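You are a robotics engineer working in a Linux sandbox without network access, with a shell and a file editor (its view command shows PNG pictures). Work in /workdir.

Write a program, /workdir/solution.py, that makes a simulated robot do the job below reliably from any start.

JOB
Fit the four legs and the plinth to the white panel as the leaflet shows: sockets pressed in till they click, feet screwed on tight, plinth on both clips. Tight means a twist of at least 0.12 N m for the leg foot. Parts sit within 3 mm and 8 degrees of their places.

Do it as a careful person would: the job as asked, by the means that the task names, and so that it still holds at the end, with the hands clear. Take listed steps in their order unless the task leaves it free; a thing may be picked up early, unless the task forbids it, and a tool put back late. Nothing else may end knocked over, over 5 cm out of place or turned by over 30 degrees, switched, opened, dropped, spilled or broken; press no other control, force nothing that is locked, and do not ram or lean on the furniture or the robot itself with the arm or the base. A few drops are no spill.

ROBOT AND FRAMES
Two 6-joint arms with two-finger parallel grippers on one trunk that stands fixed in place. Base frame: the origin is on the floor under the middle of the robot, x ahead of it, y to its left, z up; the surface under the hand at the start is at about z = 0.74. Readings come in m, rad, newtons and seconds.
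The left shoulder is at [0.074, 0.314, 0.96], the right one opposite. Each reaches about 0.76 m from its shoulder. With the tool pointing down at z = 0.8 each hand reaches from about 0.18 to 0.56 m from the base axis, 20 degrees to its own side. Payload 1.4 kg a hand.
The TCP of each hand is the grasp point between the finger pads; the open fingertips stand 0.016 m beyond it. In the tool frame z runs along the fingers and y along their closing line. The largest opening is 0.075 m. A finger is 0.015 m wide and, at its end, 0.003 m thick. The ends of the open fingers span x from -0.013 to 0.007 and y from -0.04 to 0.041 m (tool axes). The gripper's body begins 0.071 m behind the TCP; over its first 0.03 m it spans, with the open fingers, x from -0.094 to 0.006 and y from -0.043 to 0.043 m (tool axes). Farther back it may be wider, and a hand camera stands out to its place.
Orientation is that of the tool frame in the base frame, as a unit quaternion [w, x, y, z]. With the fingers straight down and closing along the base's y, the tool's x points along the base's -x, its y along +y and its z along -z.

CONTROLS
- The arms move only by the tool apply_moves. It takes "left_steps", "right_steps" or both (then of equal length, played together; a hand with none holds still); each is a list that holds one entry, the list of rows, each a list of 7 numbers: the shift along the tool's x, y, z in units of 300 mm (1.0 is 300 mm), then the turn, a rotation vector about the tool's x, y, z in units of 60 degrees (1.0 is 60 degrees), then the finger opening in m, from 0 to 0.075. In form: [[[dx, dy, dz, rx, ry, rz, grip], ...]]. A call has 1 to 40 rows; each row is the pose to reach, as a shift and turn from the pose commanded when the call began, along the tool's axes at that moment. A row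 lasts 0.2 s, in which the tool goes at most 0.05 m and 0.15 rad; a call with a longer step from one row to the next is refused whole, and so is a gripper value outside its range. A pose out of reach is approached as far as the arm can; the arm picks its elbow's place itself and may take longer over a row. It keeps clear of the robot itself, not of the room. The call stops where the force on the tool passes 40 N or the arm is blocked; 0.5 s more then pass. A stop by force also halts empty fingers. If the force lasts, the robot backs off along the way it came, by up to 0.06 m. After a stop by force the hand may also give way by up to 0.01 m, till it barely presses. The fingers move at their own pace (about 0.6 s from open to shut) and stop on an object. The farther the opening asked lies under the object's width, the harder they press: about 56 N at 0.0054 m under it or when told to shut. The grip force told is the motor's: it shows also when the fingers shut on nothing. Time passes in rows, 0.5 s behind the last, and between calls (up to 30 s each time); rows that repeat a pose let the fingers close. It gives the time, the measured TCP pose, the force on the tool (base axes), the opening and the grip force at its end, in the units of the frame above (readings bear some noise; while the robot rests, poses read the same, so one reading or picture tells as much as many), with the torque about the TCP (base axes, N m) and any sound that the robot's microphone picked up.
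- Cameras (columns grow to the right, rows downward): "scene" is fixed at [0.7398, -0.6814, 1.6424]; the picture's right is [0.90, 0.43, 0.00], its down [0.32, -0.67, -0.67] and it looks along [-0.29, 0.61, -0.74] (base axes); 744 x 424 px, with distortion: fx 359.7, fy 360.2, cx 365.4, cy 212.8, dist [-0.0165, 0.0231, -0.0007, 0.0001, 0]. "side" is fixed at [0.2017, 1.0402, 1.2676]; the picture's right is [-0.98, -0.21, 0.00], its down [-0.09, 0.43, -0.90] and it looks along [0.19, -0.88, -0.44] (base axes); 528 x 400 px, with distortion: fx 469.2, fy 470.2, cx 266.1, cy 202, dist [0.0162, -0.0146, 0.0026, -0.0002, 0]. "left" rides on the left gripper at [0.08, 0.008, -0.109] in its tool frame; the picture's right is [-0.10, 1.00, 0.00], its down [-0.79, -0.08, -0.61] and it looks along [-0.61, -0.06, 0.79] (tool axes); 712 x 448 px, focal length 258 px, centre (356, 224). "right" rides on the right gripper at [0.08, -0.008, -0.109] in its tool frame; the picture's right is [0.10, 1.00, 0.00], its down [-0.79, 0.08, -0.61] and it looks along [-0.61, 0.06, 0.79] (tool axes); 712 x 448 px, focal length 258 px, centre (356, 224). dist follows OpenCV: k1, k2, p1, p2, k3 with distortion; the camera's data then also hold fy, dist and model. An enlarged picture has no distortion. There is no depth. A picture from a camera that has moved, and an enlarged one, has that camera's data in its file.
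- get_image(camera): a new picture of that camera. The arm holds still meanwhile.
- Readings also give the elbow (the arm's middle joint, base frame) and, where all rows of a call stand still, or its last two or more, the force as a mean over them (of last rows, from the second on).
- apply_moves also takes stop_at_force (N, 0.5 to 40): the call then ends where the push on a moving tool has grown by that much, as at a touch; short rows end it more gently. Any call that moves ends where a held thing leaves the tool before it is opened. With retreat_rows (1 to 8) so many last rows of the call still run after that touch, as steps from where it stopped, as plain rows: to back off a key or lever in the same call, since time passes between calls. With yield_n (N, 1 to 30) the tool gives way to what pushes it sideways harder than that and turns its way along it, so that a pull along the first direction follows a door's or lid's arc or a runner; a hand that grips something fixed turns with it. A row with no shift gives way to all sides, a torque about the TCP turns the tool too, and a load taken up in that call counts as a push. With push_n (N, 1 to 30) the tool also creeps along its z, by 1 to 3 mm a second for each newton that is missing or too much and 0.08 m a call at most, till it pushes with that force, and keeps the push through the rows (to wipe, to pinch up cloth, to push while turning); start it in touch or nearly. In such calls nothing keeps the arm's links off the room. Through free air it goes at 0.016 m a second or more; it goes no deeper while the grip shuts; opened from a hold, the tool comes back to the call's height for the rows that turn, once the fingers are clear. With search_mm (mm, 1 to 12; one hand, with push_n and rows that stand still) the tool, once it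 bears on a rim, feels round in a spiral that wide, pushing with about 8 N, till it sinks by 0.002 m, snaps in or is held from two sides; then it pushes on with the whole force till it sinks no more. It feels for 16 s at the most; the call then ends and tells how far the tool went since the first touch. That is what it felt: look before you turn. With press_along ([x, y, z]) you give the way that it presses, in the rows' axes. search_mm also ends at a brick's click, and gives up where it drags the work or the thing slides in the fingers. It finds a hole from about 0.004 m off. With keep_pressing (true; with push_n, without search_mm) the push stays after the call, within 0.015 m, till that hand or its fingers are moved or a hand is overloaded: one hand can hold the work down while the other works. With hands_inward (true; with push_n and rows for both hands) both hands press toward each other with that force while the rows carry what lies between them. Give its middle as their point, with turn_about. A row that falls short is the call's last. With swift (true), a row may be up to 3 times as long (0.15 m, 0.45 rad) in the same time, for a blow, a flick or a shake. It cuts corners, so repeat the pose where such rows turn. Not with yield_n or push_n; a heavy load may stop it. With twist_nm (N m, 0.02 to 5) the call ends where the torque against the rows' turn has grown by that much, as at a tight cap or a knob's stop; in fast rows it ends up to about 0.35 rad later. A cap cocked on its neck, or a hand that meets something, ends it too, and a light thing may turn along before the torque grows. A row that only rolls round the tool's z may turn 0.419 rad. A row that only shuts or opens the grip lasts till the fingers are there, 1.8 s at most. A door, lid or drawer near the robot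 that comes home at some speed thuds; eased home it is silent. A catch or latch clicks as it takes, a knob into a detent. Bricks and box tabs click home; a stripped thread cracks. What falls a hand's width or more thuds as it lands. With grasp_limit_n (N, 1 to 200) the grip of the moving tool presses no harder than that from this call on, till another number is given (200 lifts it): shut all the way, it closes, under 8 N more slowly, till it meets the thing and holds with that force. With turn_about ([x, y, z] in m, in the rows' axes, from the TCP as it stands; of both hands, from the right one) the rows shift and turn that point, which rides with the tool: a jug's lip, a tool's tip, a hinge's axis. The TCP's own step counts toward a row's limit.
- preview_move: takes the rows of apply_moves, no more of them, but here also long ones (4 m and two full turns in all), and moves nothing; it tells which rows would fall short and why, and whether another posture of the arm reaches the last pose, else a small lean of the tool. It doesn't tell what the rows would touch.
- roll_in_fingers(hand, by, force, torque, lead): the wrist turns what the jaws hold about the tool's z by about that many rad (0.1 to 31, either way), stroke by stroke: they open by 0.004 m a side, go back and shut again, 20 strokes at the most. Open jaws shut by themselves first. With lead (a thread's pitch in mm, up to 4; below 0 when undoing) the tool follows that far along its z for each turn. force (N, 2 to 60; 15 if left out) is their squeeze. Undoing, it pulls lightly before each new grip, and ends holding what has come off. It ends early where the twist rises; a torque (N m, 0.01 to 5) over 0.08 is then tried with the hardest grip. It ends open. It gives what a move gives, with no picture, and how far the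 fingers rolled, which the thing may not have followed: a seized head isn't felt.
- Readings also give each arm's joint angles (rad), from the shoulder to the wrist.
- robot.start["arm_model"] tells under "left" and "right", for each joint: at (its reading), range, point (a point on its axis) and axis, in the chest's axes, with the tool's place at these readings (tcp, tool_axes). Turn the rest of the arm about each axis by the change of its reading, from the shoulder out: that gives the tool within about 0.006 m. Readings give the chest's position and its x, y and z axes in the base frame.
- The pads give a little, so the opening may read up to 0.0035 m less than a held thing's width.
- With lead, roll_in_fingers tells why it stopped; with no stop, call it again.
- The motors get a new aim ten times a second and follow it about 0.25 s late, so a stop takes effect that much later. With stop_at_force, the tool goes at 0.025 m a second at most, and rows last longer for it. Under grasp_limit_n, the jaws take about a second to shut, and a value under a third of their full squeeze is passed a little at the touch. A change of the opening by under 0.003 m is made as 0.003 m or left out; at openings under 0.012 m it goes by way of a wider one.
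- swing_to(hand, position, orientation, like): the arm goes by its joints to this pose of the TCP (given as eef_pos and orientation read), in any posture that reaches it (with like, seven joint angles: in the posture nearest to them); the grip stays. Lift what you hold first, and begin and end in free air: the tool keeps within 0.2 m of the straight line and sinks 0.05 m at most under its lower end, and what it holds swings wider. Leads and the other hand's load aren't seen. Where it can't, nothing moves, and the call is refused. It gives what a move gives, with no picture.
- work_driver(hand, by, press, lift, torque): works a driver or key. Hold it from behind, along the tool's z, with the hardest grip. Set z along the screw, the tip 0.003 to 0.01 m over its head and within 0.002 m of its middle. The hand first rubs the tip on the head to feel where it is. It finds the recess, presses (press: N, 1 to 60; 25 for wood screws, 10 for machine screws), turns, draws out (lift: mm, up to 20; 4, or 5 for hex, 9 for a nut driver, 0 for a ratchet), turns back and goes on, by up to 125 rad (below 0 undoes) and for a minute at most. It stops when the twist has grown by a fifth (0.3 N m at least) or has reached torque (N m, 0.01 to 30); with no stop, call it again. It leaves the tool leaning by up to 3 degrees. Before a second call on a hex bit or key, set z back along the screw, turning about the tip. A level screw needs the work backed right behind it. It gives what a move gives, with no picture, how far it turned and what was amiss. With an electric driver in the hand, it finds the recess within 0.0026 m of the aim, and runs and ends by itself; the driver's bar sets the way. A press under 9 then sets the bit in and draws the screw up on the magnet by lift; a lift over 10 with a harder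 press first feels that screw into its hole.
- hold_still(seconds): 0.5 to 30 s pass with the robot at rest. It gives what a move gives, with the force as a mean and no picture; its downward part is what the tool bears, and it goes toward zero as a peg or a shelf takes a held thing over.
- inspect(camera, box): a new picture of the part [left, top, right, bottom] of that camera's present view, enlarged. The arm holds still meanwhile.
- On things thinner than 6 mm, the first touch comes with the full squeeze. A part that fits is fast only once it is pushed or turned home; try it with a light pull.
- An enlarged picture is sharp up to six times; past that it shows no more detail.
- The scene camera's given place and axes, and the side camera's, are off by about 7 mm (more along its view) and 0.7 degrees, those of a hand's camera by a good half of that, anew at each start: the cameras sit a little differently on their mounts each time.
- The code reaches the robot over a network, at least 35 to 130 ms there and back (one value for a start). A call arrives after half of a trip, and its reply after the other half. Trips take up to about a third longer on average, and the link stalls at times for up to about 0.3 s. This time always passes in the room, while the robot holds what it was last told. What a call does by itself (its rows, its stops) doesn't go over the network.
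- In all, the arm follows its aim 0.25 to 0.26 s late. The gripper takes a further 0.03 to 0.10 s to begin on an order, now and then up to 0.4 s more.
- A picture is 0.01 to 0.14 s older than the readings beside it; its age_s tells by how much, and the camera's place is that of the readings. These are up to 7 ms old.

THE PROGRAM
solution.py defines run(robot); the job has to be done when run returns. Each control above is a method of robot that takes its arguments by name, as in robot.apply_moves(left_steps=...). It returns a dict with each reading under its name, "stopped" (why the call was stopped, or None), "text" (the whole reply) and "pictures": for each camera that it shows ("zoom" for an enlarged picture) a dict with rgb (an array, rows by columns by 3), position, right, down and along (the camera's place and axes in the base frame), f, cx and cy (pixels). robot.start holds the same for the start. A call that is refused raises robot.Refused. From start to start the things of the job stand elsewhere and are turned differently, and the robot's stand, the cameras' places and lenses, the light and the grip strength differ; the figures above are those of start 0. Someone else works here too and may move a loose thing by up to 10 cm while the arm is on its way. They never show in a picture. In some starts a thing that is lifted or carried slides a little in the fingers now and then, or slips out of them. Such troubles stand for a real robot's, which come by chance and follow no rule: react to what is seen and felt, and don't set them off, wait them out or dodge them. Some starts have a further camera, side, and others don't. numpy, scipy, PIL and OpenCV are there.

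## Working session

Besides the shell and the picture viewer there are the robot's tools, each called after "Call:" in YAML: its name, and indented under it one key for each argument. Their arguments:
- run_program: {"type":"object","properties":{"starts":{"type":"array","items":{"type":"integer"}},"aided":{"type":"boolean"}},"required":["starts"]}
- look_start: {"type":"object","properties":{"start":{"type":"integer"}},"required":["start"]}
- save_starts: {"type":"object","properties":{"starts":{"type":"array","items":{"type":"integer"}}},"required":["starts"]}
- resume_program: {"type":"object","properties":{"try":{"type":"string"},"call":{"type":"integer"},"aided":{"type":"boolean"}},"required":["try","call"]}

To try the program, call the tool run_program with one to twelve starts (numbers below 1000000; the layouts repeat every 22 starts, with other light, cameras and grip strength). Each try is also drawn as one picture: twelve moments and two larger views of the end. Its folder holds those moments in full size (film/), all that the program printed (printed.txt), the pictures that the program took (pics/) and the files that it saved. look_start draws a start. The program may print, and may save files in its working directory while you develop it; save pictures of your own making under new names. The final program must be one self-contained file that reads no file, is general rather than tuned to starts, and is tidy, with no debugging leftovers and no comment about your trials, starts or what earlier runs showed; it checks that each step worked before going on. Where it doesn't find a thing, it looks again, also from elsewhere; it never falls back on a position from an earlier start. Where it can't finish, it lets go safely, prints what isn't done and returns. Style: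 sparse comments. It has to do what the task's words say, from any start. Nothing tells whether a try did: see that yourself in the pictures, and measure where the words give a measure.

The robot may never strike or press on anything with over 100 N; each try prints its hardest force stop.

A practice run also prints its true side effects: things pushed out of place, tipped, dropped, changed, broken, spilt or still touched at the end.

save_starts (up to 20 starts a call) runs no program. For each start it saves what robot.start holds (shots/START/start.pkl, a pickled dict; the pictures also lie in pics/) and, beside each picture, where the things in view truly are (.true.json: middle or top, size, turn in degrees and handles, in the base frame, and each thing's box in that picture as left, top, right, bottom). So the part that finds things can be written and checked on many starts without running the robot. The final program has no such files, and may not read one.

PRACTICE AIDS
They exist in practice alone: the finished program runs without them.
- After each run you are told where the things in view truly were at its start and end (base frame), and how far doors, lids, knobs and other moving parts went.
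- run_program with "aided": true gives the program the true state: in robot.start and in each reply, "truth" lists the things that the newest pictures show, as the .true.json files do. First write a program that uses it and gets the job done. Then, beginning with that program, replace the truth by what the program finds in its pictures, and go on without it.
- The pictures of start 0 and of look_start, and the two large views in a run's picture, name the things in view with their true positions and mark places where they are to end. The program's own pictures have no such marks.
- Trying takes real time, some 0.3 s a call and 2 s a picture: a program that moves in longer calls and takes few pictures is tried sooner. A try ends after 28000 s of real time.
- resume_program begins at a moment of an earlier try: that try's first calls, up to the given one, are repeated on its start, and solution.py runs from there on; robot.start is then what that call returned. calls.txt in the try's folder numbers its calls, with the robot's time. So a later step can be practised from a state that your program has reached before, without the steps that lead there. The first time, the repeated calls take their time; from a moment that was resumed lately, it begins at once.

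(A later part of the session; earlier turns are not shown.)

```bash
cd /workdir; cat dev/p7_grasp.py dev/p8_job.py
```

```text
# ---------------------------------------------------------------- choosing grasps

# Width between the fingers, height of the pinch on the part, how far beyond the TCP the pinch lies,
# and how far the part can slide without falling (mm).
GRIPS = {"socket": (43, 30, 5, 16), "tube": (34, 100, 0, 32), "foot": (51, 38, 3, 16), "clip": (42, 13, 9, 8),
         "plinth": (16, 131, 4, 16)}
FLAT = ("panel", "block", "high block", "robot")
AJAR = 0.018
# The last stations on the way to a grasp: back along the fingers, and up.
APPROACH, FROM_THE_SIDE = ((0.03, 0), (0.03, 0.05)), ((0.025, 0), (0.05, 0))


@functools.cache
def grasps(kind):
    """Tool poses in the part's frame, and widths. The poses in one row hold the part alike."""
    width, height, beyond, _ = GRIPS[kind]

    def row(tilt, headings, x=0.0, width=width, y=0.0, height=height, beyond=beyond):
        return np.array([pose(np.array([x, y, height]) * MM, pointing(heading * DEG, tilt * DEG))
                         @ pose(np.array([2, 0, -beyond]) * MM) for heading in headings]), width * MM

    if kind == "clip":
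        rows = [row(tilt, [heading], *((6.75, 55.5) if abs(heading) == 90 else ()))
                for tilt in (-25, 0, 20, 35, 42, 50) for heading in range(-180, 180, 15)]
        rows += [row(tilt, [heading], 6.75, 55.5) for tilt in (-42, -50) for heading in (-90, 90)]
        rows += [row(-46, [heading]) for heading in (-180, -150, -135, -45, -30, 0, 30, 45, 135, 150)]
        rows += [(pose(CLIP_TOP * MM * Z, turn(X * np.pi)) @ tools, width) for tools, width in rows]
    elif kind == "plinth":
        rows = [row(tilt, [90 * sign], 8, y=-back * sign) for sign in (1, -1)
                for tilt, back in ((0, 0), (20, 0), (33, 0), (40, 14), (45, 20), (52, 30), (60, 34))]
    else:
        rows = [row(tilt, range(0, 360, 10)) for tilt in [*range(-180, 180, 10), 15, 25, 35, 45, 55]]
    if kind == "tube":
        rows += [row(sign * tilt, range(0, 360, 10), height=height, beyond=8) for sign in (1, -1)
                 for height, tilts in ((108, range(40, 131, 10)), (63, range(60, 131, 15))) for tilt in tilts]
    points = np.vstack([solid.skin(4 * MM) for solid in SHAPES[kind]])
    rows = [(tools, width) for tools, width in rows
            if Body("hand", tools[0], fingers(width + 2 * MM) + HOUSING + CAMERA_ARM).distance(points).min() > 0]
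    return tuple(np.array(v) for v in zip(*rows))


def round_grasps(places, beyond):
    """Tool poses round a part's axis, 10 degrees apart: one row for each tilt and height."""
    return np.array([[pose(height * MM * Z, pointing(heading * DEG, tilt * DEG)) @ pose(np.array([2, 0, -beyond]) * MM)
                      for heading in range(0, 360, 10)] for tilt, height in places])


TUBE_HOLDS = round_grasps(itertools.product((-70, -62, -54, -46, -40, 70), (60, 72, 84)), 7)
FOOT_TURNS = round_grasps([(tilt, 38) for tilt in (0, 8, 16, 24, 32, 40, 48, 56, 64, 72)], 4)


def backed(T, back, up=0.0):
    """Tool poses drawn back along the fingers and raised."""
    T = T.copy()
    T[..., :3, 3] += up * Z - back * T[..., :3, 2]
    return T


def ratings(arm, tools, widths, bodies, rises=(), reserve=0.0, approach=APPROACH):
    """How well the arm can come to each tool pose with open fingers, and rise from it; -inf where it can't."""
    q = arm.joints(np.array([backed(tools, *way) for way in [(0, 0), *approach, *((0, up) for up in rises)]]))
    spare, bend = slack(q).min(0), arm.bend(q).min(0) - reserve
    rating = np.full(spare.shape, -np.inf)
    able = (spare > 0.03) & (tools[..., 2, 2] < -0.3) & (bend > 0.19 - 0.75 * reserve)
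    if able.any():
        q = q[:, able]
        cloud = arm_cloud(arm, q.reshape(-1, 6), np.tile(np.broadcast_to(widths, len(tools))[able.nonzero()[0]] + AJAR, len(q)))
        flat, loose = (clearance(*cloud, [body for body in bodies if (body.kind in FLAT) == low], enough, low)
                       .reshape(len(q), -1).min(0) for low, enough in ((True, 0.005), (False, 0.013)))
        ease = np.minimum(spare[able] / 0.25, 1) - np.arccos(-tools[able][:, 2, 2]) - abs(q[0, :, 4:]) @ [0.6, 0.15]
        ease -= 1.5 * np.maximum(0.4 - bend[able], 0) + 12 * np.maximum(0.19 - bend[able], 0)
        rating[able] = np.where((flat > MM) & (loose > 2 * MM), 150 * loose + 100 * flat + ease, -np.inf)
    return rating


# ---------------------------------------------------------------- the table

PANEL_VIEWS = [(0, 18, 0.46), (45, 18, 0.4), (35, 40, 0.4), (0, 45, 0.47), (-35, 40, 0.4), (-50, 18, 0.4),
               (-80, 18, 0.36), (0, 10, 0.34), (80, 18, 0.36)]
TABLE_VIEWS = [(0.56, 0.1, 0), (0.34, 0.2, -20), (0.58, 0.28, 25), (0.3, 0.36, 0), (0.58, 0.42, -25),
               (0.3, 0.54, 20), (0.5, 0.56, 25), (0.42, 0.64, -20)]
COUNTS = {"socket": 4, "tube": 4, "clip": 2, "foot": 4, "plinth": 1}
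SOCKET_LOW = -9.5
TUBE_LOW = SOCKET_LOW + SOCKET_FLOOR
# For each part: what it goes onto, its height over the panel when home, how far it slides there (mm).
SEATS = {"socket": ("panel", SOCKET_LOW, -SOCKET_LOW),
         "tube": ("socket", TUBE_LOW, SOCKET_TOP - SOCKET_FLOOR),
         "clip": ("tube", SOCKET_LOW + SOCKET_TOP, TUBE_TOP + SOCKET_FLOOR - SOCKET_TOP),
         "foot": ("tube", TUBE_LOW + TUBE_TOP - STEM, STEM)}
THREAD, PLINTH_BACK = 0.012, 0.1006
LYING = {"socket": 103, "tube": 90, "foot": 61}


class Bench:
    """What is known of the table, and the ways to move over it."""

    def __init__(self, robot):
        self.arms = [Arm(robot, "left"), Arm(robot, "right")]
        self.panel, self.table, self.things = None, None, []
        self.legs = {hole: {} for hole in HOLES}
        self.surveys, self.tried, self.failed = 0, [], []

    def other(self, arm):
        return self.arms[arm is self.arms[0]]

    def home(self, kind, hole=None, over=0.0):
        place = PLINTH_BACK * X if kind == "plinth" else np.r_[hole, SEATS[kind][1]] * MM
        return self.panel.T @ pose(place + over * Z)

    def bodies(self, *but):
        return [body for body in self.things if body not in but]

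    def near(self, body):
        return [other for other in self.bodies(body) if other.kind not in ("rest", "leaflet", "unseen")
                and norm(other.middle - body.middle) < other.radius + body.radius + 0.17]

    def fitted(self):
        return [body for body in self.things if body.fitted]

    def wanted(self, kind):
        return COUNTS[kind] - sum(body.kind == kind for body in self.fitted())

    def loose(self, kind):
        parts = [body for body in self.things if body.kind == kind and not body.fitted]
        return sorted(parts, key=lambda part: -part.found)[:self.wanted(kind)]

    def around(self, arm, *but):
        other = self.other(arm)
        return self.bodies(arm.held, *but) + FIXTURES + as_obstacle(other, other.q, other.width)

    def travel(self, arm, q, grip=None):
        arm.take_aim()
        arm.follow(route(arm, q, self.around(arm)), 0.7 if arm.held else 1.0, grip)

    def park(self, arm):
        q = np.array([arm.sign * 0.75, -0.45, 0.25, -0.45, 0, 0])
        if abs(arm.q - q).max() > 0.1:
            self.travel(arm, q)

    # Looking.

    def view(self, arm, target, aside, tilt, distance, *bodies):
        """A picture of the target, enlarged round the bodies if some are given; None if the arm can't get there."""
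        q = lookout(arm, target, aside, tilt, distance, self.around(arm))
        if q is None:
            return None
        self.travel(arm, q, WIDEST)
        return self.close_up(arm, *bodies) if bodies else arm.look()

    def close_up(self, arm, *bodies):
        points = np.vstack([apply(body.T, body.points) for body in bodies])
        return arm.look(np.vstack([points + 0.012 * way for way in (X, -X, Y, -Y)]))

    def calibrate(self, arm):
        """Learns the arm's reading errors from views of the bare panel; gives those views."""
        views, movable, arm.sightings = [], self.panel is None, []
        for aside, tilt, distance in PANEL_VIEWS * 2:
            target = np.array([0.44, 0, PANEL_TOP]) if self.panel is None else self.panel.T[:3, 3]
            view = self.view(arm, target, aside, tilt, distance)
            if view is None:
                continue
            known = len(arm.sightings)
            if not (known and sight_panel(arm, view, self.panel.T, known < 4)
                    or sight_panel(arm, view, spot_panel(view), True)):
                continue
            if self.panel is None:
                found = view.T @ arm.sightings[0][1]
                self.panel = Body("panel", pose([*found[:2, 3], PANEL_TOP], turn(Z * turn_of(found)[2])))
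            arm.calibrate(self.panel, movable)
            views.append(view)
            if len(views) == len(PANEL_VIEWS):
                break
        if len(views) < 5:
            raise Trouble("the panel is not to be seen")
        for view in views:
            T = arm.truly(view.q)
            view.T, view.hidden = T @ arm.true_mount(), arm.own_bodies(T)
        return views

    def look_round(self):
        """Views of the whole table from both hands, from other angles each time."""
        views, swing = [], (1, -1, 0.3)[self.surveys % 3]
        for arm in self.arms:
            self.park(self.other(arm))
            if self.table is None:
                views += self.calibrate(arm)
            else:
                views += [self.view(arm, self.panel.T[:3, 3], aside, 18, 0.42) for aside in (-35, 35)]
            views += [self.view(arm, np.array([x, arm.sign * y, TABLE]), arm.sign * aside * swing, 10, 0.42)
                      for x, y, aside in TABLE_VIEWS]
        self.park(self.arms[1])
        self.surveys += 1
        if self.table is None:
            self.table = self.panel.T.copy()
        return [view for view in views if view]

    def shift_panel(self, T):
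        """Takes note that the panel, with all that is fitted to it, lies at T."""
        change = pose([*T[:2, 3], PANEL_TOP], turn(Z * turn_of(T)[2])) @ inv(self.panel.T)
        for body in self.fitted() + [self.panel]:
            body.T = change @ body.T

    def find_panel(self, views):
        """Finds the panel again in views of it."""
        fits = [(0.38, None)]
        for view in [None] + views[:3]:
            seen = Body("panel", self.panel.T if view is None else spot_panel(view))
            for reaches in ((25, 18, 12, 8), (8, 5, 3, 2, 1.5)):
                legs = [Body(part.kind, seen.T @ inv(self.panel.T) @ part.T) for part in self.fitted()]
                found, count, _ = refine(seen, views, [20, 20, 1, 0.3, 0.3, 5], legs + self.loose("plinth"), reaches, 1.0, 7 * MM)
            log("panel", "%.2f" % found, count, (gap(self.panel.T, seen.T) * 1e3).round(1))
            fits.append((found * (count > 60), seen.T))
            if fits[-1][0] > 0.6:
                break
        T = max(fits, key=lambda fit: fit[0])[1]
        if T is None:
            raise Trouble("the panel is not to be seen")
        self.shift_panel(T)

    def on_table(self, body):
        x, y, z = apply(inv(self.table), body.middle)
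        return -0.22 < x < 0.4 and abs(y) < 0.635

    def take_stock(self):
        """Finds all that stands on the table."""
        self.things = self.bodies(UNSEEN) + [UNSEEN]
        views = []
        for _ in range(2):
            views += self.look_round()
            survey = Survey(views)
            if self.surveys > 1:
                self.find_panel([views[i] for i in survey.best_for(self.panel)])
                self.check_legs(survey)
            fixed, ground = self.fitted(), [self.panel]
            ground += [body for body in self.things if "block" in body.kind] or survey.blocks()
            plinth = survey.plinth(ground[:1] + fixed) if self.wanted("plinth") else None
            boards = [plinth] if plinth else []
            boards += [body for body in self.things if body.kind == "rest"] or [Body("rest", body.T) for body in boards]
            parts = [part for part in survey.parts(ground, fixed + boards[:bool(plinth)]) if self.on_table(part)]
            self.things = ground + fixed + boards + parts + survey.leaflet(self.panel) + [UNSEEN]
            log("stock", [(p.kind, round(float(p.found), 2), p.middle.round(3).tolist(), round(lean(p.T) / DEG)) for p in parts], plinth and plinth.middle)
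            if all(len(self.loose(kind)) == self.wanted(kind) for kind in COUNTS):
                break
        self.things.remove(UNSEEN)

    def seated(self, survey, kind, hole):
        """A part of this kind that the survey shows in its seat; None if there is none."""
        others = [body for body in self.fitted() if body is not self.legs[hole].get(kind)] + [self.panel]
        for over, heading in itertools.product((0, THREAD) if kind == "foot" else (0,), range(0, 360, 360 - 340 * (kind == "clip"))):
            home = self.home(kind, hole, over)
            part = Body(kind, home @ pose(R=turn(Z * heading * DEG)))
            found = survey.fitted(part, others, [3, 3, 3, 3, 3, 10], (5, 3, 1.5))
            log("seated", kind, hole, heading, "%.2f" % found) if found > 0.3 or kind != "clip" else 0
            if found > 0.55 and norm(gap(home, part.T)[:3]) < 0.005 and lean(part.T) < 7 * DEG:
                return part
        return None

    def check_legs(self, survey):
        """Strikes off the fitted parts that are gone, and takes over those that have dropped into their seats."""
        for (hole, leg), (kind, (under, _, _)) in itertools.product(self.legs.items(), SEATS.items()):
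            possible = (under == "panel" or under in leg) and (kind != "clip" or hole in FAR)
            if kind not in leg:
                if part := possible and self.seated(survey, kind, hole):
                    leg[kind], part.fitted = part, True
                    self.things.append(part)
            elif not possible or kind != "clip" and np.subtract(*survey.overlap(leg[kind], [self.panel])) < 0:
                log("gone", kind, hole)
                self.things.remove(leg.pop(kind))

    def relook(self, arm, part):
        """Fits the part to a close view of it from where the hand is."""
        seen, view = Body(part.kind, part.T), self.close_up(arm, part)
        other = self.other(arm)
        view.hidden += as_obstacle(other, other.q, other.width)
        spreads = [4, 4, 1.5, 0.5, 0.5, 2] if part.fitted else [4, 4, 2, 4, 4, 5]
        found, count, _ = refine(seen, [view], hinged(seen, pose(seen.middle), spreads), self.near(part),
                                 (7, 5, 3, 1.5, 1), vague=FAINT * (part.kind in ("foot", "plinth")))
        log("relook", part.kind, "%.2f" % found, count, (gap(part.T, seen.T) * 1e3).round(1))
        show(view, [seen], self.near(part), "relook")
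        if found < 0.4 or count < 25:
            raise Lost(f"the {part.kind} is not where it was")
        part.T = seen.T

    def sight_leg(self, arm, part):
        """Finds how the leg that the part belongs to leans in its socket, if the hand's camera shows it."""
        leg = next(leg for leg in self.legs.values() if part in leg.values())
        tube, parts = leg["tube"], [leg[kind] for kind in ("tube", "foot") if kind in leg]
        seen = Body("leg", tube.T, [solid.lifted(one.T[2, 3] - tube.T[2, 3]) for one in parts for solid in one.solids])
        view = self.close_up(arm, seen)
        others = [body for body in self.near(tube) if body not in parts]
        found, count, _ = refine(seen, [view], hinged(seen, seen.T, [2.5, 2.5, 1.5, 2.5, 2.5, 0.1]), others,
                                 (12, 8, 5, 3, 1.5, 1), vague=FAINT)
        log("sight leg %.2f" % found, count, (gap(tube.T, seen.T) * 1e3).round(1))
        show(view, [Body("leg", seen.T, seen.solids)], others, "leg")
        if found > 0.45 and count > 25:
            for one in parts[::-1]:
                one.T = seen.T @ pose((one.T[2, 3] - tube.T[2, 3]) * Z, inv(tube.T)[:3, :3] @ one.T[:3, :3])

    def measure(self, arm, part, stands, spreads, guesses=()):
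        """Fits the part to views from the hand, each of which is first set right by the panel and its sockets."""
        other, views = self.other(arm), []
        holes = [hole for hole in HOLES if self.legs[hole].get("socket", part) is not part]
        sockets = [self.legs[hole]["socket"] for hole in holes]
        frame = Body("panel", self.panel.T, SHAPES["panel"][:2] + [
            Round(SOCKET_LOW + low, SOCKET_LOW + high, radius, BLACK, at=hole) for hole in holes
            for low, high, radius in ((PEG, SOCKET_FLOOR, 27.9), (SOCKET_FLOOR, SOCKET_TOP, 21.45))])
        others = [body for body in self.near(self.panel) if body not in sockets + [part]]
        nearby = [socket for socket in sockets if part.distance(socket.middle) < 0.06]
        for heading, tilt, distance in stands:
            aside = (turn_of(self.panel.T)[2] - bearing(arm, part.middle)) / DEG - arm.sign * heading
            whole = self.view(arm, part.middle, aside, tilt, distance)
            if whole is None:
                continue
            close, frame.T = self.close_up(arm, part, *nearby), self.panel.T
            for view in (whole, close):
                view.hidden += as_obstacle(other, other.q, other.width)
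            found, count, _ = refine(frame, [whole, close], [3, 3, 2, 0.4, 0.4, 0.5], others + [part], (6, 4, 2.5, 1.5, 1))
            log("  anchor %.2f" % found, count, (gap(self.panel.T, frame.T) * 1e3).round(1))
            if found > 0.4 and count > 40:
                close.T = self.panel.T @ inv(frame.T) @ close.T
                views.append(close)
        others += sockets + [self.panel]
        reaches, fits = (14, 10, 7, 5, 3, 1.5, 1)[3 * (part.kind != "plinth"):], []
        for T in (part.T, *guesses):
            seen = Body(part.kind, T)
            found, count, _ = refine(seen, views, hinged(seen, T, spreads), others, reaches, 0.2, vague=FAINT * (part.kind == "plinth"))
            fits.append((found, count, seen.T))
        found, count, seen.T = max(fits, key=lambda fit: fit[0] * fit[1])
        log("measure", part.kind, "%.2f" % found, count, (gap(part.T, seen.T) * 1e3).round(1), "first %.2f %d" % fits[0][:2])
        for view in views: show(view, [seen, frame.__class__("panel", self.panel.T, frame.solids)], [body for body in others if body not in sockets + [self.panel]], "measure")
        if found < 0.4 or count < 25:
            raise Trouble(f"the {part.kind} is not to be seen")
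        part.T = seen.T

    # Planning.

    def doubts(self, arm, tools):
        """What to take off the ratings of tool poses like those that have failed."""
        return 0.8 * sum((norm(tools[..., :3, 3] - T[:3, 3]) < 0.03) & ((tools[..., :3, :3] * T[:3, :3]).sum((-2, -1)) > 2.9)
                         for culprit, T in self.failed if culprit is arm)

    def options(self, kind, T, rises, *but, reserve=0.0):
        """Ratings by arm, grasp and heading for a part at T."""
        tools, widths = grasps(kind)
        return np.array([ratings(arm, T @ tools, widths, self.bodies(*but) + FIXTURES, rises, reserve)
                         - self.doubts(arm, T @ tools) for arm in self.arms])

    def grounded(self, part):
        """The part's pose, raised if it was measured to reach into the table or the panel."""
        floor = PANEL_TOP if self.panel.distance(np.r_[part.middle[:2], PANEL_TOP - 0.009]) < 0 else TABLE
        return nudged(part.T, np.clip(floor - apply(part.T, part.points)[:, 2].min(), 0, 0.006) * Z)

    def spots(self, part):
        """A few free places to set the part down: between the arms, and near to each."""
        local = square_grid(np.arange(-0.155, 0.16, 0.02), np.arange(-0.54, 0.55, 0.02)).reshape(-1, 3)
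        need = 0.035 if lean(part.T) < 0.8 else part.radius + 0.01
        out = (abs(local[:, :2]) - [0.135, 0.15]).max(1)
        holes = norm(local[:, None, :2] - np.array(HOLES) * MM).min(1)
        points = apply(self.panel.T, local - np.outer(out > 0, Z) * (PANEL_TOP - TABLE))
        room = np.min([body.distance(points + 0.01 * Z) for body in self.bodies(part, self.panel)], 0)
        free = (abs(out) > need - 0.008) & (holes > 0.035) & (room > need + 0.012)
        free &= apply(inv(self.table), points)[:, 0] - need > -0.195
        points, cramped = points[free], np.maximum(0.1 - room[free], 0)
        reach = np.array([norm((points - arm.base)[:, :2]) for arm in self.arms])
        chosen = []
        for cost, most in ((reach.max(0), 5), (abs(reach[0] - 0.37), 2), (abs(reach[1] - 0.37), 2)):
            cost = cost + 1.5 * cramped + 0.1 * norm(points - part.middle)
            for _ in range(most):
                apart = np.all([norm(points - spot) > 0.05 for spot in chosen + [Z * 9]], 0)
                if apart.any():
                    chosen.append(points[apart][cost[apart].argmin()])
        return chosen

    def stopovers(self, part):
        """Poses in which the part can be left to be gripped anew."""
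        poses = [resting(part.kind, 0, heading * DEG) for heading in range(0, 360, 30 if part.kind == "clip" else 360)]
        if lean(part.T) > 0.8 and part.kind != "clip":
            poses += [resting(part.kind, LYING[part.kind] * DEG, heading * DEG) for heading in range(0, 360, 45)]
        return [nudged(T, spot) for spot in self.spots(part) for T in poses]

    def plan(self, kind, end):
        """The part to take, the arm, the grasp and its width, and where to set the part down first (None if nowhere)."""
        parts = self.loose(kind)
        if not parts:
            raise Lost(f"no {kind} is to be seen")
        for leeway in (0, 0.005):
            starts = [self.options(kind, nudged(self.grounded(part), leeway * Z), (0.035,), part) for part in parts]
            if np.isfinite(np.max(starts)):
                break
        best = (-np.inf,)

        def consider(part, start, target, value, stop):
            nonlocal best
            both = np.minimum(start.max(2), target) + 0.1 * (start.max(2) + target)
            side, k = np.unravel_index(both.argmax(), both.shape)
            if value(both.max()) > best[0]:
                best = value(both.max()), part, self.arms[side], k, start[side, k].argmax(), stop

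        for part, start in zip(parts, starts):
            consider(part, start, end, lambda first: first, None)
        if best[0] < 2.3:
            part, start = max(zip(parts, starts), key=lambda pair: pair[1].max() - lean(pair[0].T))
            stops = self.stopovers(part)
            mids = np.array([self.options(kind, T, (0.035,), part).max(2) for T in stops])
            last = np.minimum(mids, end).max((1, 2))
            onward = np.maximum(last, [np.minimum(np.minimum(mids, mid).max((1, 2)), last).max() - 1 for mid in mids])
            for T, mid, rest in zip(stops, mids, onward):
                consider(part, start, mid, lambda first: min(first, 1.2 * rest) + 0.1 * first - 1.5, T)
        if not np.isfinite(best[0]):
            raise Trouble(f"no {kind} can be brought to its place")
        _, part, arm, k, heading, stop = best
        log("plan", kind, "value %.2f" % best[0], arm.side, part.middle, "lean %.0f" % (lean(part.T) / DEG), "tilt %.0f" % (np.arccos(-grasps(kind)[0][k, 0, 2, 2]) / DEG), None if stop is None else stop[:3, 3])
        return part, arm, grasps(kind)[0][k, heading], grasps(kind)[1][k], stop

    def turned(self, arm, poses, rises, span=0):
        """That one of the poses of the held part which suits the arm best, turned about its axis if it is round."""
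        headings = range(0, 360, 360 if arm.held.kind in ("clip", "plinth") else 10)
        poses = np.array([[T @ pose(R=turn(Z * heading * DEG)) for heading in headings] for T in poses])
        for leeway in (0, 0.005, 0.012):
            tools = backed(poses @ inv(arm.hold), 0, leeway)
            rating = ratings(arm, tools, arm.span, self.bodies(arm.held) + FIXTURES, rises)
            rating = ndimage.minimum_filter1d(rating, 2 * span + 1, mode="wrap")
            if rating.size == 1 or np.isfinite(rating.max()):
                return poses[np.unravel_index(rating.argmax(), rating.shape)]
        raise Trouble(f"the {arm.held.kind} can't be brought there as it is held")

    # Taking and setting down.

    def opening(self, arm, part, T, width, approach):
        """The widest opening for the way to this grasp that leaves the fingers enough room."""
        q = arm.joints(np.array([backed(T, *way) for way in ((0, 0), *approach)]))
        openings = np.minimum(width + AJAR + np.array([0.014, 0.007, 0]), WIDEST)
        room = np.array([clearance(*arm_cloud(arm, q, opening), self.around(arm, part), 0.011).min() for opening in openings])
        return openings[(room > room[-1] - 0.5 * MM).argmax()]

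    def take(self, arm, part, tool, width, approach=APPROACH, limit=FULL_GRIP):
        """Takes hold of the part with the tool at this pose in the part's frame."""
        T = part.T @ tool
        self.tried = [(arm, T)]
        self.travel(arm, arm.joints(backed(T, *approach[1])), self.opening(arm, part, T, width, approach))
        if not part.fitted:
            self.relook(arm, part)
        elif part.kind in ("tube", "foot"):
            self.sight_leg(arm, part)
        else:
            with contextlib.suppress(Lost):
                self.relook(arm, part)
        T, arm.span, arm.way_out = part.T @ tool, width, approach
        arm.glide(backed(T, *approach[0]), 0.5)
        arm.correct(backed(T, *approach[0]), [0.007, 0.003, 0.007])
        arm.glide(T, 0.25)
        if norm(gap(T, arm.T)[:3]) > 0.013:
            raise Trouble(f"the fingers don't get round the {part.kind}")
        arm.correct(T, [0.004, 0.003, 0.006], 2)
        log("grasp miss", (gap(T, arm.T) * 1e3).round(1), "open %.3f" % arm.width)
        arm.work_fingers(0.0, limit)
        log("  width", arm.width, width)
        if not -0.005 < arm.width - width < 0.003:
            raise Lost(f"the fingers missed the {part.kind}")
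        arm.held, arm.hold = part, inv(tool)

    def check_hold(self, arm, *ahead):
        """Measures how the part lies in the fingers; gives the picture, which also shows the bodies ahead."""
        part, hand = arm.held, arm.T
        if arm.width < arm.span - 0.012:
            arm.held = None
            raise Slipped(f"the {part.kind} slipped out of the fingers")
        part.T = held = hand @ arm.hold
        down = hand[2, 1] * hand[:3, 1] - Z
        slides = [nudged(held, drop * down) for drop in np.arange(0, GRIPS[part.kind][3] + 1, 8) * MM]
        view = self.close_up(arm, part, Body(part.kind, slides[-1]), *ahead)

        def fit(T, *stages):
            part.T = T
            for spreads, reaches in stages:
                found, count, _ = refine(part, [view], hinged(part, hand, spreads), self.near(part), reaches,
                                         step=1.5 * MM, vague=SHADED)
            odds = 1 + min(norm(gap(held, part.T) * np.repeat([25, 3], 3)), 0.5)
            return found * count / odds, found, part.T

        rough, fine = ([6, 2, 6, 2, 10, 3], (8, 5, 3)), ([3, 1, 3, 1.5, 4, 2], (2, 1, 0.6, 0.5))
        fits, rng = [(20, 0, held), fit(held, ([2, 1, 2, 0.7, 0.7, 2], (4, 2, 1, 0.6, 0.5)))], np.random.default_rng(0)
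        if fits[1][1] < 0.85:
            fits += [fit(T, rough, fine) for T in slides]
            for x, z, tilt in rng.normal(size=(14, 3)) * [3 * MM, 3 * MM, 7 * DEG]:
                best = max(fits, key=lambda one: one[0])[2]
                fits.append(fit(hand @ pose([x, 0, z], turn(Y * tilt)) @ inv(hand) @ best, rough, fine))
        _, found, part.T = max(fits, key=lambda one: one[0])
        log("hold", "%.2f/%d %.2f/%d" % (fits[1][1], fits[1][0], found, max(f[0] for f in fits)), (gap(held, part.T) * 1e3).round(1))
        arm.hold = inv(hand) @ part.T
        show(view, [part], self.near(part), "hold", (hand, held))
        return view

    def let_go(self, arm):
        """Opens the fingers and draws the hand back the way it came."""
        if arm.held and not arm.held.fitted:
            arm.held.T = arm.T @ arm.hold
        arm.held, arm.load = None, 0.0
        arm.work_fingers(min(max(arm.span, arm.width - 0.01) + AJAR, WIDEST))
        T, stations, arm.way_out = arm.T, arm.way_out, ()
        for station, speed in zip(stations, (0.3, 0.5)):
            if slack(arm.joints(backed(T, *station))) > -0.05:
                arm.glide(backed(T, *station), speed)

    def set_down(self, arm, *poses):
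        part, T = arm.held, self.turned(arm, poses, (0.035,))
        self.travel(arm, arm.joints(nudged(T, 0.035 * Z) @ inv(arm.hold)))
        self.check_hold(arm)
        arm.glide(nudged(T, 0.006 * Z) @ inv(arm.hold), 0.3)
        arm.lower(T[2, 3] - 0.003)
        log("set down", (arm.tip - T[:3, 3]) * 1e3)
        self.let_go(arm)

    def fetch(self, kind, end):
        """Gets a part of this kind into a hand that can bring it to its place, by way of stopovers if need be."""
        for _ in range(5):
            part, arm, tool, width, stop = self.plan(kind, end)
            self.park(self.other(arm))
            self.take(arm, part, tool, width)
            arm.rise(0.035)
            self.check_hold(arm)
            if stop is None:
                return arm
            self.set_down(arm, stop)
            self.relook(arm, part)
        raise Trouble(f"the {kind} can't be gripped as it has to be")
```

```bash
cd /workdir; sed -n 1,330p dev/p9_steps.py
```

```text
# ---------------------------------------------------------------- the steps

# The palm meets the tube's top before a clip is quite down, so the clip is let go a little higher.
HOVER, CLIP_DROP = 0.06, 0.02
# How a part enters: its slant in degrees, how far its seat gives way, and the depth that shows it is in (mm).
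ENTRIES = {"socket": (8, 0, 3.5), "tube": (5, 0, 3.5), "clip": (-6, 8, 4.2), "foot": (0, 0, 3.5)}
# Offsets (mm, toward the arm and across) at which a part is tried, in three rounds.
TRIES = [[(0, 0), (0, 1.5), (0, -1.5)], [(0, 0), (2, 0), (-2, 0)], [(0, 3), (0, -3), (2, 2), (2, -2), (-2, 2), (-2, -2)]]
THREAD_TURNS = 4.0
# With this grip the turning fingers slip on the foot before its thread is at risk; both hands must feel TIGHT.
TURNING_GRIP, TIGHT = 12, 0.2
PLINTH_WEIGHT = 5.2
# The plinth creeps away from the arm while the panel takes its weight.
CREEP = np.array([1.0, 2.1, 0]) * MM
# Heights of the plinth over the panel: where its rails meet the clips, and where it is brought up to them.
ON_CLIPS, OVER_CLIPS = 0.025, 0.034
# How far before its place the plinth waits, in the air and on the panel.
STAND_OFF, BEFORE_CLIPS = 0.018, 0.013
SIDE_STANDS = [(55, 20, 0.24), (80, 20, 0.24)]
PLINTH_STANDS = [(65, 30, 0.32), (40, 30, 0.33), (15, 35, 0.35)]


class Job(Bench):
    """The steps of the leaflet."""

    def __init__(self, robot):
        super().__init__(robot)
        self.done = set()

    # Getting a part into its seat.

    def sight_seat(self, arm, kind, hole, anew):
        """Measures the place where the held part has to enter, and the part anew if asked; gives that place."""
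        under = SEATS[kind][0]
        support = self.panel if under == "panel" else self.legs[hole][under]
        local = np.r_[hole, 0] * MM if under == "panel" else support.points[:, 2].max() * Z
        mouth = Body("mouth", support.T @ pose(local), [Round(-30, 0, 25, BLACK)])
        view = self.check_hold(arm, mouth) if anew else None
        arm.held.T = arm.T @ arm.hold
        for body in {"panel": [support], "socket": [support, self.panel], "tube": [support]}[under]:
            view = arm.look() if body is self.panel else view or self.close_up(arm, arm.held, mouth)
            view.hidden.append(arm.held)
            seen, others = Body(body.kind, body.T), [other for other in self.near(body) if other is not arm.held]
            spreads = {"panel": [4, 4, 1, 0.3, 0.3, 1], "socket": [4, 4, 1, 0.5, 0.5, 1], "tube": [5, 5, 1, 2, 2, 1]}
            found, count, _ = refine(seen, [view], hinged(seen, mouth.T, spreads[body.kind]), others,
                                     (8, 5, 3, 1.5, 1, 0.7), step=2 * MM)
            log("seat", body.kind, "%.2f" % found, count, (gap(mouth.T, seen.T @ inv(body.T) @ mouth.T) * 1e3).round(1))
            view.hidden.pop()
            show(view, [seen, arm.held], others, "seat")
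            if found > 0.4 and count > 25:
                place = apply(seen.T @ inv(body.T), mouth.T[:3, 3])
                if body is self.panel:
                    self.shift_panel(seen.T)
                else:
                    body.T = seen.T
                return place
        return mouth.T[:3, 3] if not anew or under == "socket" else None

    def hover(self, arm, hole, T):
        """Brings the held part close over its seat, which it would enter at T; gives the seat's measured place."""
        kind = arm.held.kind
        self.travel(arm, arm.joints(nudged(T, HOVER * Z) @ inv(arm.hold)))
        mouth = self.sight_seat(arm, kind, hole, True)
        if mouth is None:
            arm.glide(nudged(T, HOVER / 2 * Z) @ inv(arm.hold), 0.3)
            mouth = self.sight_seat(arm, kind, hole, True)
        if mouth is None:
            raise Trouble(f"the place for the {kind} is not to be seen")
        arm.glide(pose(mouth + 0.014 * Z, T[:3, :3]) @ inv(arm.hold), 0.3)
        return mouth if kind == "foot" else self.sight_seat(arm, kind, hole, False)

    def enter(self, arm, mouth, R, aside):
        """Tries to get the held part's end into or over the mouth. It is slanted so that its low edge dips, and drawn to the wall."""
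        slant, play, depth = ENTRIES[arm.held.kind]
        inward = unit((arm.base - mouth) * [1, 1, 0])
        across, arc = np.cross(Z, inward), arm.rates()[:3, 1]
        target = mouth + (aside[0] - 2 * (slant != 0)) * MM * inward + aside[1] * MM * across
        slanted = turn(across * slant * DEG) @ R
        arm.glide(pose(target + 0.007 * arc / arc[2], slanted) @ inv(arm.hold), 0.2)
        arm.trim(pose(target))
        arm.lower(mouth[2] - 0.006)
        log("  poke", ((arm.tip - mouth) @ np.c_[inward, across, Z] * 1e3).round(1))
        for drag in (0.7, 1.4, 2.1, 2.8, 3.5, 4, 4, 4.5, 5) if slant else (0, 0):
            gone = (arm.tip - target) @ inward
            if arm.tip[2] < mouth[2] - depth * MM or gone > 0.007 + 1.5 * play * MM:
                break
            at = target + max(gone, min(gone + 0.003, play * MM)) * inward
            arm.bear(pose([*at[:2], arm.tip[2] - 0.002], slanted), drag * inward - 2.5 * Z)
            log("  drag", ((arm.tip - mouth) @ np.c_[inward, across, Z] * 1e3).round(1), arm.force)
        if arm.tip[2] < mouth[2] - depth * MM:
            if arm.held.kind == "socket":
                return True
            for _ in range(3):
                at = arm.tip + (mouth - arm.tip) * (play > 0) / 2
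                arm.bear(pose([*at[:2], arm.tip[2] - 0.004], R), -1.5 * Z)
                log("  sink", ((arm.tip - mouth) @ np.c_[inward, across, Z] * 1e3).round(1), arm.force)
                if arm.tip[2] < mouth[2] - 0.008:
                    return True
        arm.ease()
        arm.glide(nudged(arm.T, (mouth[2] + 0.01 - arm.tip[2]) * Z), 0.2)
        return False

    def insert(self, kind, hole, span=0):
        """Fetches a part and gets its end into or onto its seat; gives the arm and the part's pose when home."""
        short = CLIP_DROP * (kind == "clip")
        slide = SEATS[kind][2] * MM - short
        rises = (slide / 2, slide + 0.01, slide + HOVER)
        end = self.options(kind, self.home(kind, hole, short), rises, reserve=0.3)
        arm = self.fetch(kind, ndimage.minimum_filter1d(end, 2 * span + 1, mode="wrap").max(2))
        for tries in TRIES:
            home = self.turned(arm, [self.home(kind, hole, short)], rises, span)
            self.tried[1:] = [(arm, home @ inv(arm.hold))]
            mouth, R = self.hover(arm, hole, nudged(home, slide * Z)), home[:3, :3]
            for aside in tries:
                if self.enter(arm, mouth, R, aside):
                    arm.held.T, arm.held.fitted, self.legs[hole][kind] = self.home(kind, hole), True, arm.held
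                    return arm, pose([*(mouth if kind == "clip" else arm.tip)[:2], mouth[2] - slide], R)
        raise Trouble(f"the {kind} doesn't go in")

    def regrip(self, part, home):
        """Takes hold of a part that is in its seat, so that it can be brought home; gives the arm and that pose."""
        rating = np.minimum(*(self.options(part.kind, T, (), part) for T in (part.T, home)))
        if not np.isfinite(rating.max()):
            raise Trouble(f"the {part.kind} can't be gripped again")
        side, k, heading = np.unravel_index(rating.argmax(), rating.shape)
        arm, (tools, widths) = self.arms[side], grasps(part.kind)
        self.park(self.other(arm))
        self.take(arm, part, tools[k, heading], widths[k])
        return arm, pose([*arm.tip[:2], home[2, 3]], (home @ tools[k, heading] @ arm.hold)[:3, :3])

    def begin(self, kind, hole, span=0):
        if kind in self.legs[hole]:
            return self.regrip(self.legs[hole][kind], self.home(kind, hole))
        return self.insert(kind, hole, span)

    def finish(self, arm, hole, over=0.0):
        """Lets go of the part and sees that it stands in its place, or so far over it."""
        part = arm.held
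        arm.ease()
        self.let_go(arm)
        part.T = home = self.home(part.kind, hole, over)
        try:
            self.relook(arm, part)
        except Lost:
            self.measure(arm, part, SIDE_STANDS, [3, 3, 6, 2, 2, 5])
        if part.T[2, 3] - home[2, 3] > 0.004:
            raise Trouble(f"the {part.kind} stands too high")

    def holds_fast(self, arm):
        """Tries the held part with a light pull."""
        arm.ease()
        T = arm.T @ arm.hold
        arm.bear(nudged(T, 0.004 * Z), 2.5 * Z)
        log("  pull", (arm.tip - T[:3, 3]) * 1e3)
        return arm.tip[2] < T[2, 3] + 0.004

    def clicks(self, arm, home):
        """Pushes harder and harder on the held socket; tells whether it clicked."""
        for force in (4, 9, 14, 18, 21, 24, 26, 28, 30, 33, 36):
            stopped = arm.bear(pose([*home[:2, 3], arm.tip[2] - MM], home[:3, :3]), -force * Z)
            log("  press", force, ((arm.tip - home[:3, 3]) * 1e3).round(1), arm.force)
            if stopped or arm.heard("snap"):
                break
        return arm.heard("snap")

    def fit_socket(self, hole):
        for _ in range(2):
            again = "socket" in self.legs[hole]
            arm, home = self.begin("socket", hole)
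            if self.clicks(arm, home) or again and self.holds_fast(arm):
                arm.bear(home, -2 * Z)
                return self.finish(arm, hole)
            arm.ease()
            self.let_go(arm)
        raise Trouble("the socket didn't click")

    def slide_home(self, arm, home, force):
        arm.glide(nudged(home, 0.002 * Z) @ inv(arm.hold), 0.22)
        log("  slid", ((arm.tip - home[:3, 3]) * 1e3).round(1), arm.force)
        for push in (force, 2 * force, 3 * force):
            arm.bear(pose([*home[:2, 3], min(arm.tip[2], home[2, 3] + 0.004) - MM], home[:3, :3]), -push * Z)
            log("  press", ((arm.tip - home[:3, 3]) * 1e3).round(1), arm.force)
            if arm.tip[2] < home[2, 3] + MM:
                break

    def fit_tube(self, hole):
        arm, home = self.begin("tube", hole)
        self.slide_home(arm, home, 6)
        self.finish(arm, hole)

    def fit_clip(self, hole):
        arm, home = self.begin("clip", hole)
        self.slide_home(arm, home, 2)
        self.finish(arm, hole)
        self.align_clip(hole)

    def sight_clip(self, arm, hole):
        """How far the clip's tab is turned away from the plinth's place."""
        clip, home = self.legs[hole]["clip"], self.home("clip", hole)
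        clip.T = pose(home[:3, 3], turn(Z * turn_of(clip.T)[2]))
        self.measure(arm, clip, SIDE_STANDS, [1.5, 1.5, 1.5, 1, 1, 15], [nudged(home, w=Z * by * DEG) for by in range(-90, 91, 18)])
        log("clip off", gap(home, clip.T)[5] / DEG)
        return abs(gap(home, clip.T)[5])

    def align_clip(self, hole):
        clip, looker = self.legs[hole]["clip"], self.arms[hole[1] < 0]
        for allowed in (2, 2, 2.5, 6):
            self.park(self.other(looker))
            off = self.sight_clip(looker, hole)
            if off < allowed * DEG or off < 6 * DEG and not np.isfinite(self.options("clip", clip.T, (), clip).max()):
                return
            arm, home = self.regrip(clip, self.home("clip", hole))
            arm.glide(nudged(home, 0.002 * Z) @ inv(arm.hold), 0.2)
            self.finish(arm, hole)
        raise Trouble("the clip doesn't point at the plinth's place")

    # Screwing.

    def swing(self, arm, frame, start, end, push=None):
        """Leads the hand round the frame's axis from one heading to another."""
        headings = np.linspace(start, end, int(abs(end - start) / 8) + 2)[1:]
        path = arm.joints(np.array([frame @ pose(R=turn(Z * heading * DEG)) for heading in headings]) @ inv(arm.hold))
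        arm.follow(path, 1.0 if push is None else 0.9, push=push)

    def take_foot(self, arm, hole, tool, heading, approach, limit=FULL_GRIP):
        """Grips the foot on its tube; gives the frame to turn it about."""
        foot = self.legs[hole]["foot"]
        self.take(arm, foot, pose(R=turn(Z * heading * DEG)) @ tool, 0.051, approach, limit)
        arm.hold = inv(tool)
        return pose(foot.T[:3, 3], self.panel.T[:3, :3])

    def plan_run_in(self, hole):
        """The hand and grasp that turn the foot best, and the headings between which they do."""
        tools, bodies = self.home("foot", hole) @ FOOT_TURNS, self.bodies(*self.legs[hole].values()) + FIXTURES
        rating = np.array([ratings(arm, tools, 0.051, bodies, (THREAD,), 0.25) for arm in self.arms])
        spans = range(2, 9)
        rating = np.array([ndimage.minimum_filter1d(rating, 2 * span + 1, mode="wrap") + 0.8 * np.log(span) for span in spans])
        if not np.isfinite(rating.max()):
            raise Trouble("no hand finds room to turn the foot")
        span, side, row, heading = np.unravel_index(rating.argmax(), rating.shape)
        log("run in", self.arms[side].side, "tilt", 8 * row, "span", 20 * spans[span], "%.2f" % rating.max())
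        return self.arms[side], FOOT_TURNS[row, 0], 10 * (heading + spans[span]), 10 * (heading - spans[span])

    def fit_foot(self, hole):
        """Sets a foot into its tube and runs it in; the push keeps the tube from turning along."""
        if "foot" not in self.legs[hole]:
            arm, home = self.insert("foot", hole, 2)
            arm.glide(nudged(home, THREAD * Z) @ inv(arm.hold), 0.2)
            self.swing(arm, nudged(home, THREAD * Z), 0, -20, -6 * Z)
            log("  rests", ((arm.tip - home[:3, 3]) * 1e3).round(1), arm.force)
            self.finish(arm, hole, THREAD)
        arm, tool, start, end = self.plan_run_in(hole)
        self.park(self.other(arm))
        frame, floor = self.take_foot(arm, hole, tool, start, APPROACH), self.home("foot", hole)[2, 3]
        strokes = int(np.ceil(THREAD_TURNS * 360 / (start - end)))
        end, top = start - THREAD_TURNS * 360 / strokes, frame[2, 3]
        for done in range(strokes):
            if done:
                arm.work_fingers(0.067)
                self.swing(arm, frame, end, start)
                arm.work_fingers(0.0)
            if abs(arm.width - 0.05) > 0.004:
                raise Lost("the fingers missed the foot")
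            frame[2, 3] = max(top - THREAD * (done + 1) / strokes, floor)
            self.swing(arm, frame, start, end, -9 * Z)
            log("  stroke", ((arm.tip - frame[:3, 3]) * 1e3).round(1), arm.force, arm.twist, arm.width)
        self.let_go(arm)
        self.legs[hole]["foot"].T = self.home("foot", hole)

    def plan_tightening(self, hole):
        """A rating; the hand that holds the tube and its grasp; the grasp of the other hand and its middle heading."""
        leg, best = self.legs[hole], (-np.inf,)
        holds, turns = self.home("tube", hole) @ TUBE_HOLDS, self.home("foot", hole) @ FOOT_TURNS
        for holder in self.arms:
            turner = self.other(holder)
            first = ratings(holder, holds, 0.034, self.bodies(leg["tube"]) + FIXTURES, (), 0.2, FROM_THE_SIDE)
            first -= self.doubts(holder, holds)
            for at in zip(*np.unravel_index(np.argsort(-first, None), first.shape)):
                if first[at] > best[0] - 0.5:
                    bodies = self.bodies(*leg.values()) + FIXTURES + as_obstacle(holder, holder.joints(holds[at]), 0.04)
                    second = ratings(turner, turns, 0.051, bodies, (), 0.2, FROM_THE_SIDE) - self.doubts(turner, turns)
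                    second = ndimage.minimum_filter1d(second, 5, mode="wrap")
                    row, heading = np.unravel_index(second.argmax(), second.shape)
                    value = min(first[at], second.max()) + 0.1 * (first[at] + second.max())
                    if value > best[0]:
                        best = value, holder, TUBE_HOLDS[at], FOOT_TURNS[row, 0], 10 * heading
        log("tightening", "%.2f" % best[0], best[1:] and (best[1].side, "holder tilt %.0f" % (np.arccos(-best[2][2, 2]) / DEG), "turner tilt %.0f" % (np.arccos(-best[3][2, 2]) / DEG)))
        return best

    def settle(self, hole):
        for kind in {"tube", "foot"} & set(self.legs[hole]):
            self.legs[hole][kind].T = self.home(kind, hole)

    def tighten(self, hole):
        """One hand holds the tube and feels the twist, while the other turns the foot till its fingers slip."""
        self.settle(hole)
        value, *plan = self.plan_tightening(hole)
        if value < 1:
            self.draw_nearer(lambda T: -np.abs(apply(T, np.r_[hole, 0] * MM)) @ [15, 45, 0])
            value, *plan = self.plan_tightening(hole)
        if not plan:
            raise Trouble("the hands find no room to tighten the foot")
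        holder, hold, tool, middle = plan
        turner = self.other(holder)
        self.park(turner)
        self.take(holder, self.legs[hole]["tube"], hold, 0.034, FROM_THE_SIDE)
        frame = self.take_foot(turner, hole, tool, middle + 20, FROM_THE_SIDE, TURNING_GRIP)
        holder.note(turner.reply)
        unloaded, felt, grip = holder.twist, [], TURNING_GRIP
        while len(felt) < 50:
            self.swing(turner, frame, middle + 20, middle - 20)
            holder.note(turner.reply)
            felt.append(min(unloaded - holder.twist, turner.twist))
            log("  twist %.2f %.2f" % (unloaded - holder.twist, turner.twist), grip, turner.reply[turner.side + "_finger_force"], ((turner.tip - frame[:3, 3]) * 1e3).round(1))
            if len(felt) > 1 and min(felt[-2:]) > TIGHT:
                break
            if len(felt) > 1 and TIGHT / 3 < felt[-1] < TIGHT:
                grip = min(grip + 2, 2 * TURNING_GRIP)
            turner.work_fingers(0.067, grip)
            self.swing(turner, frame, middle - 20, middle + 20)
            turner.work_fingers(0.0, grip)
        else:
            raise Trouble("the foot doesn't get tight")
        for arm in (turner, holder):
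            self.let_go(arm)
            self.park(arm)
        self.settle(hole)
```

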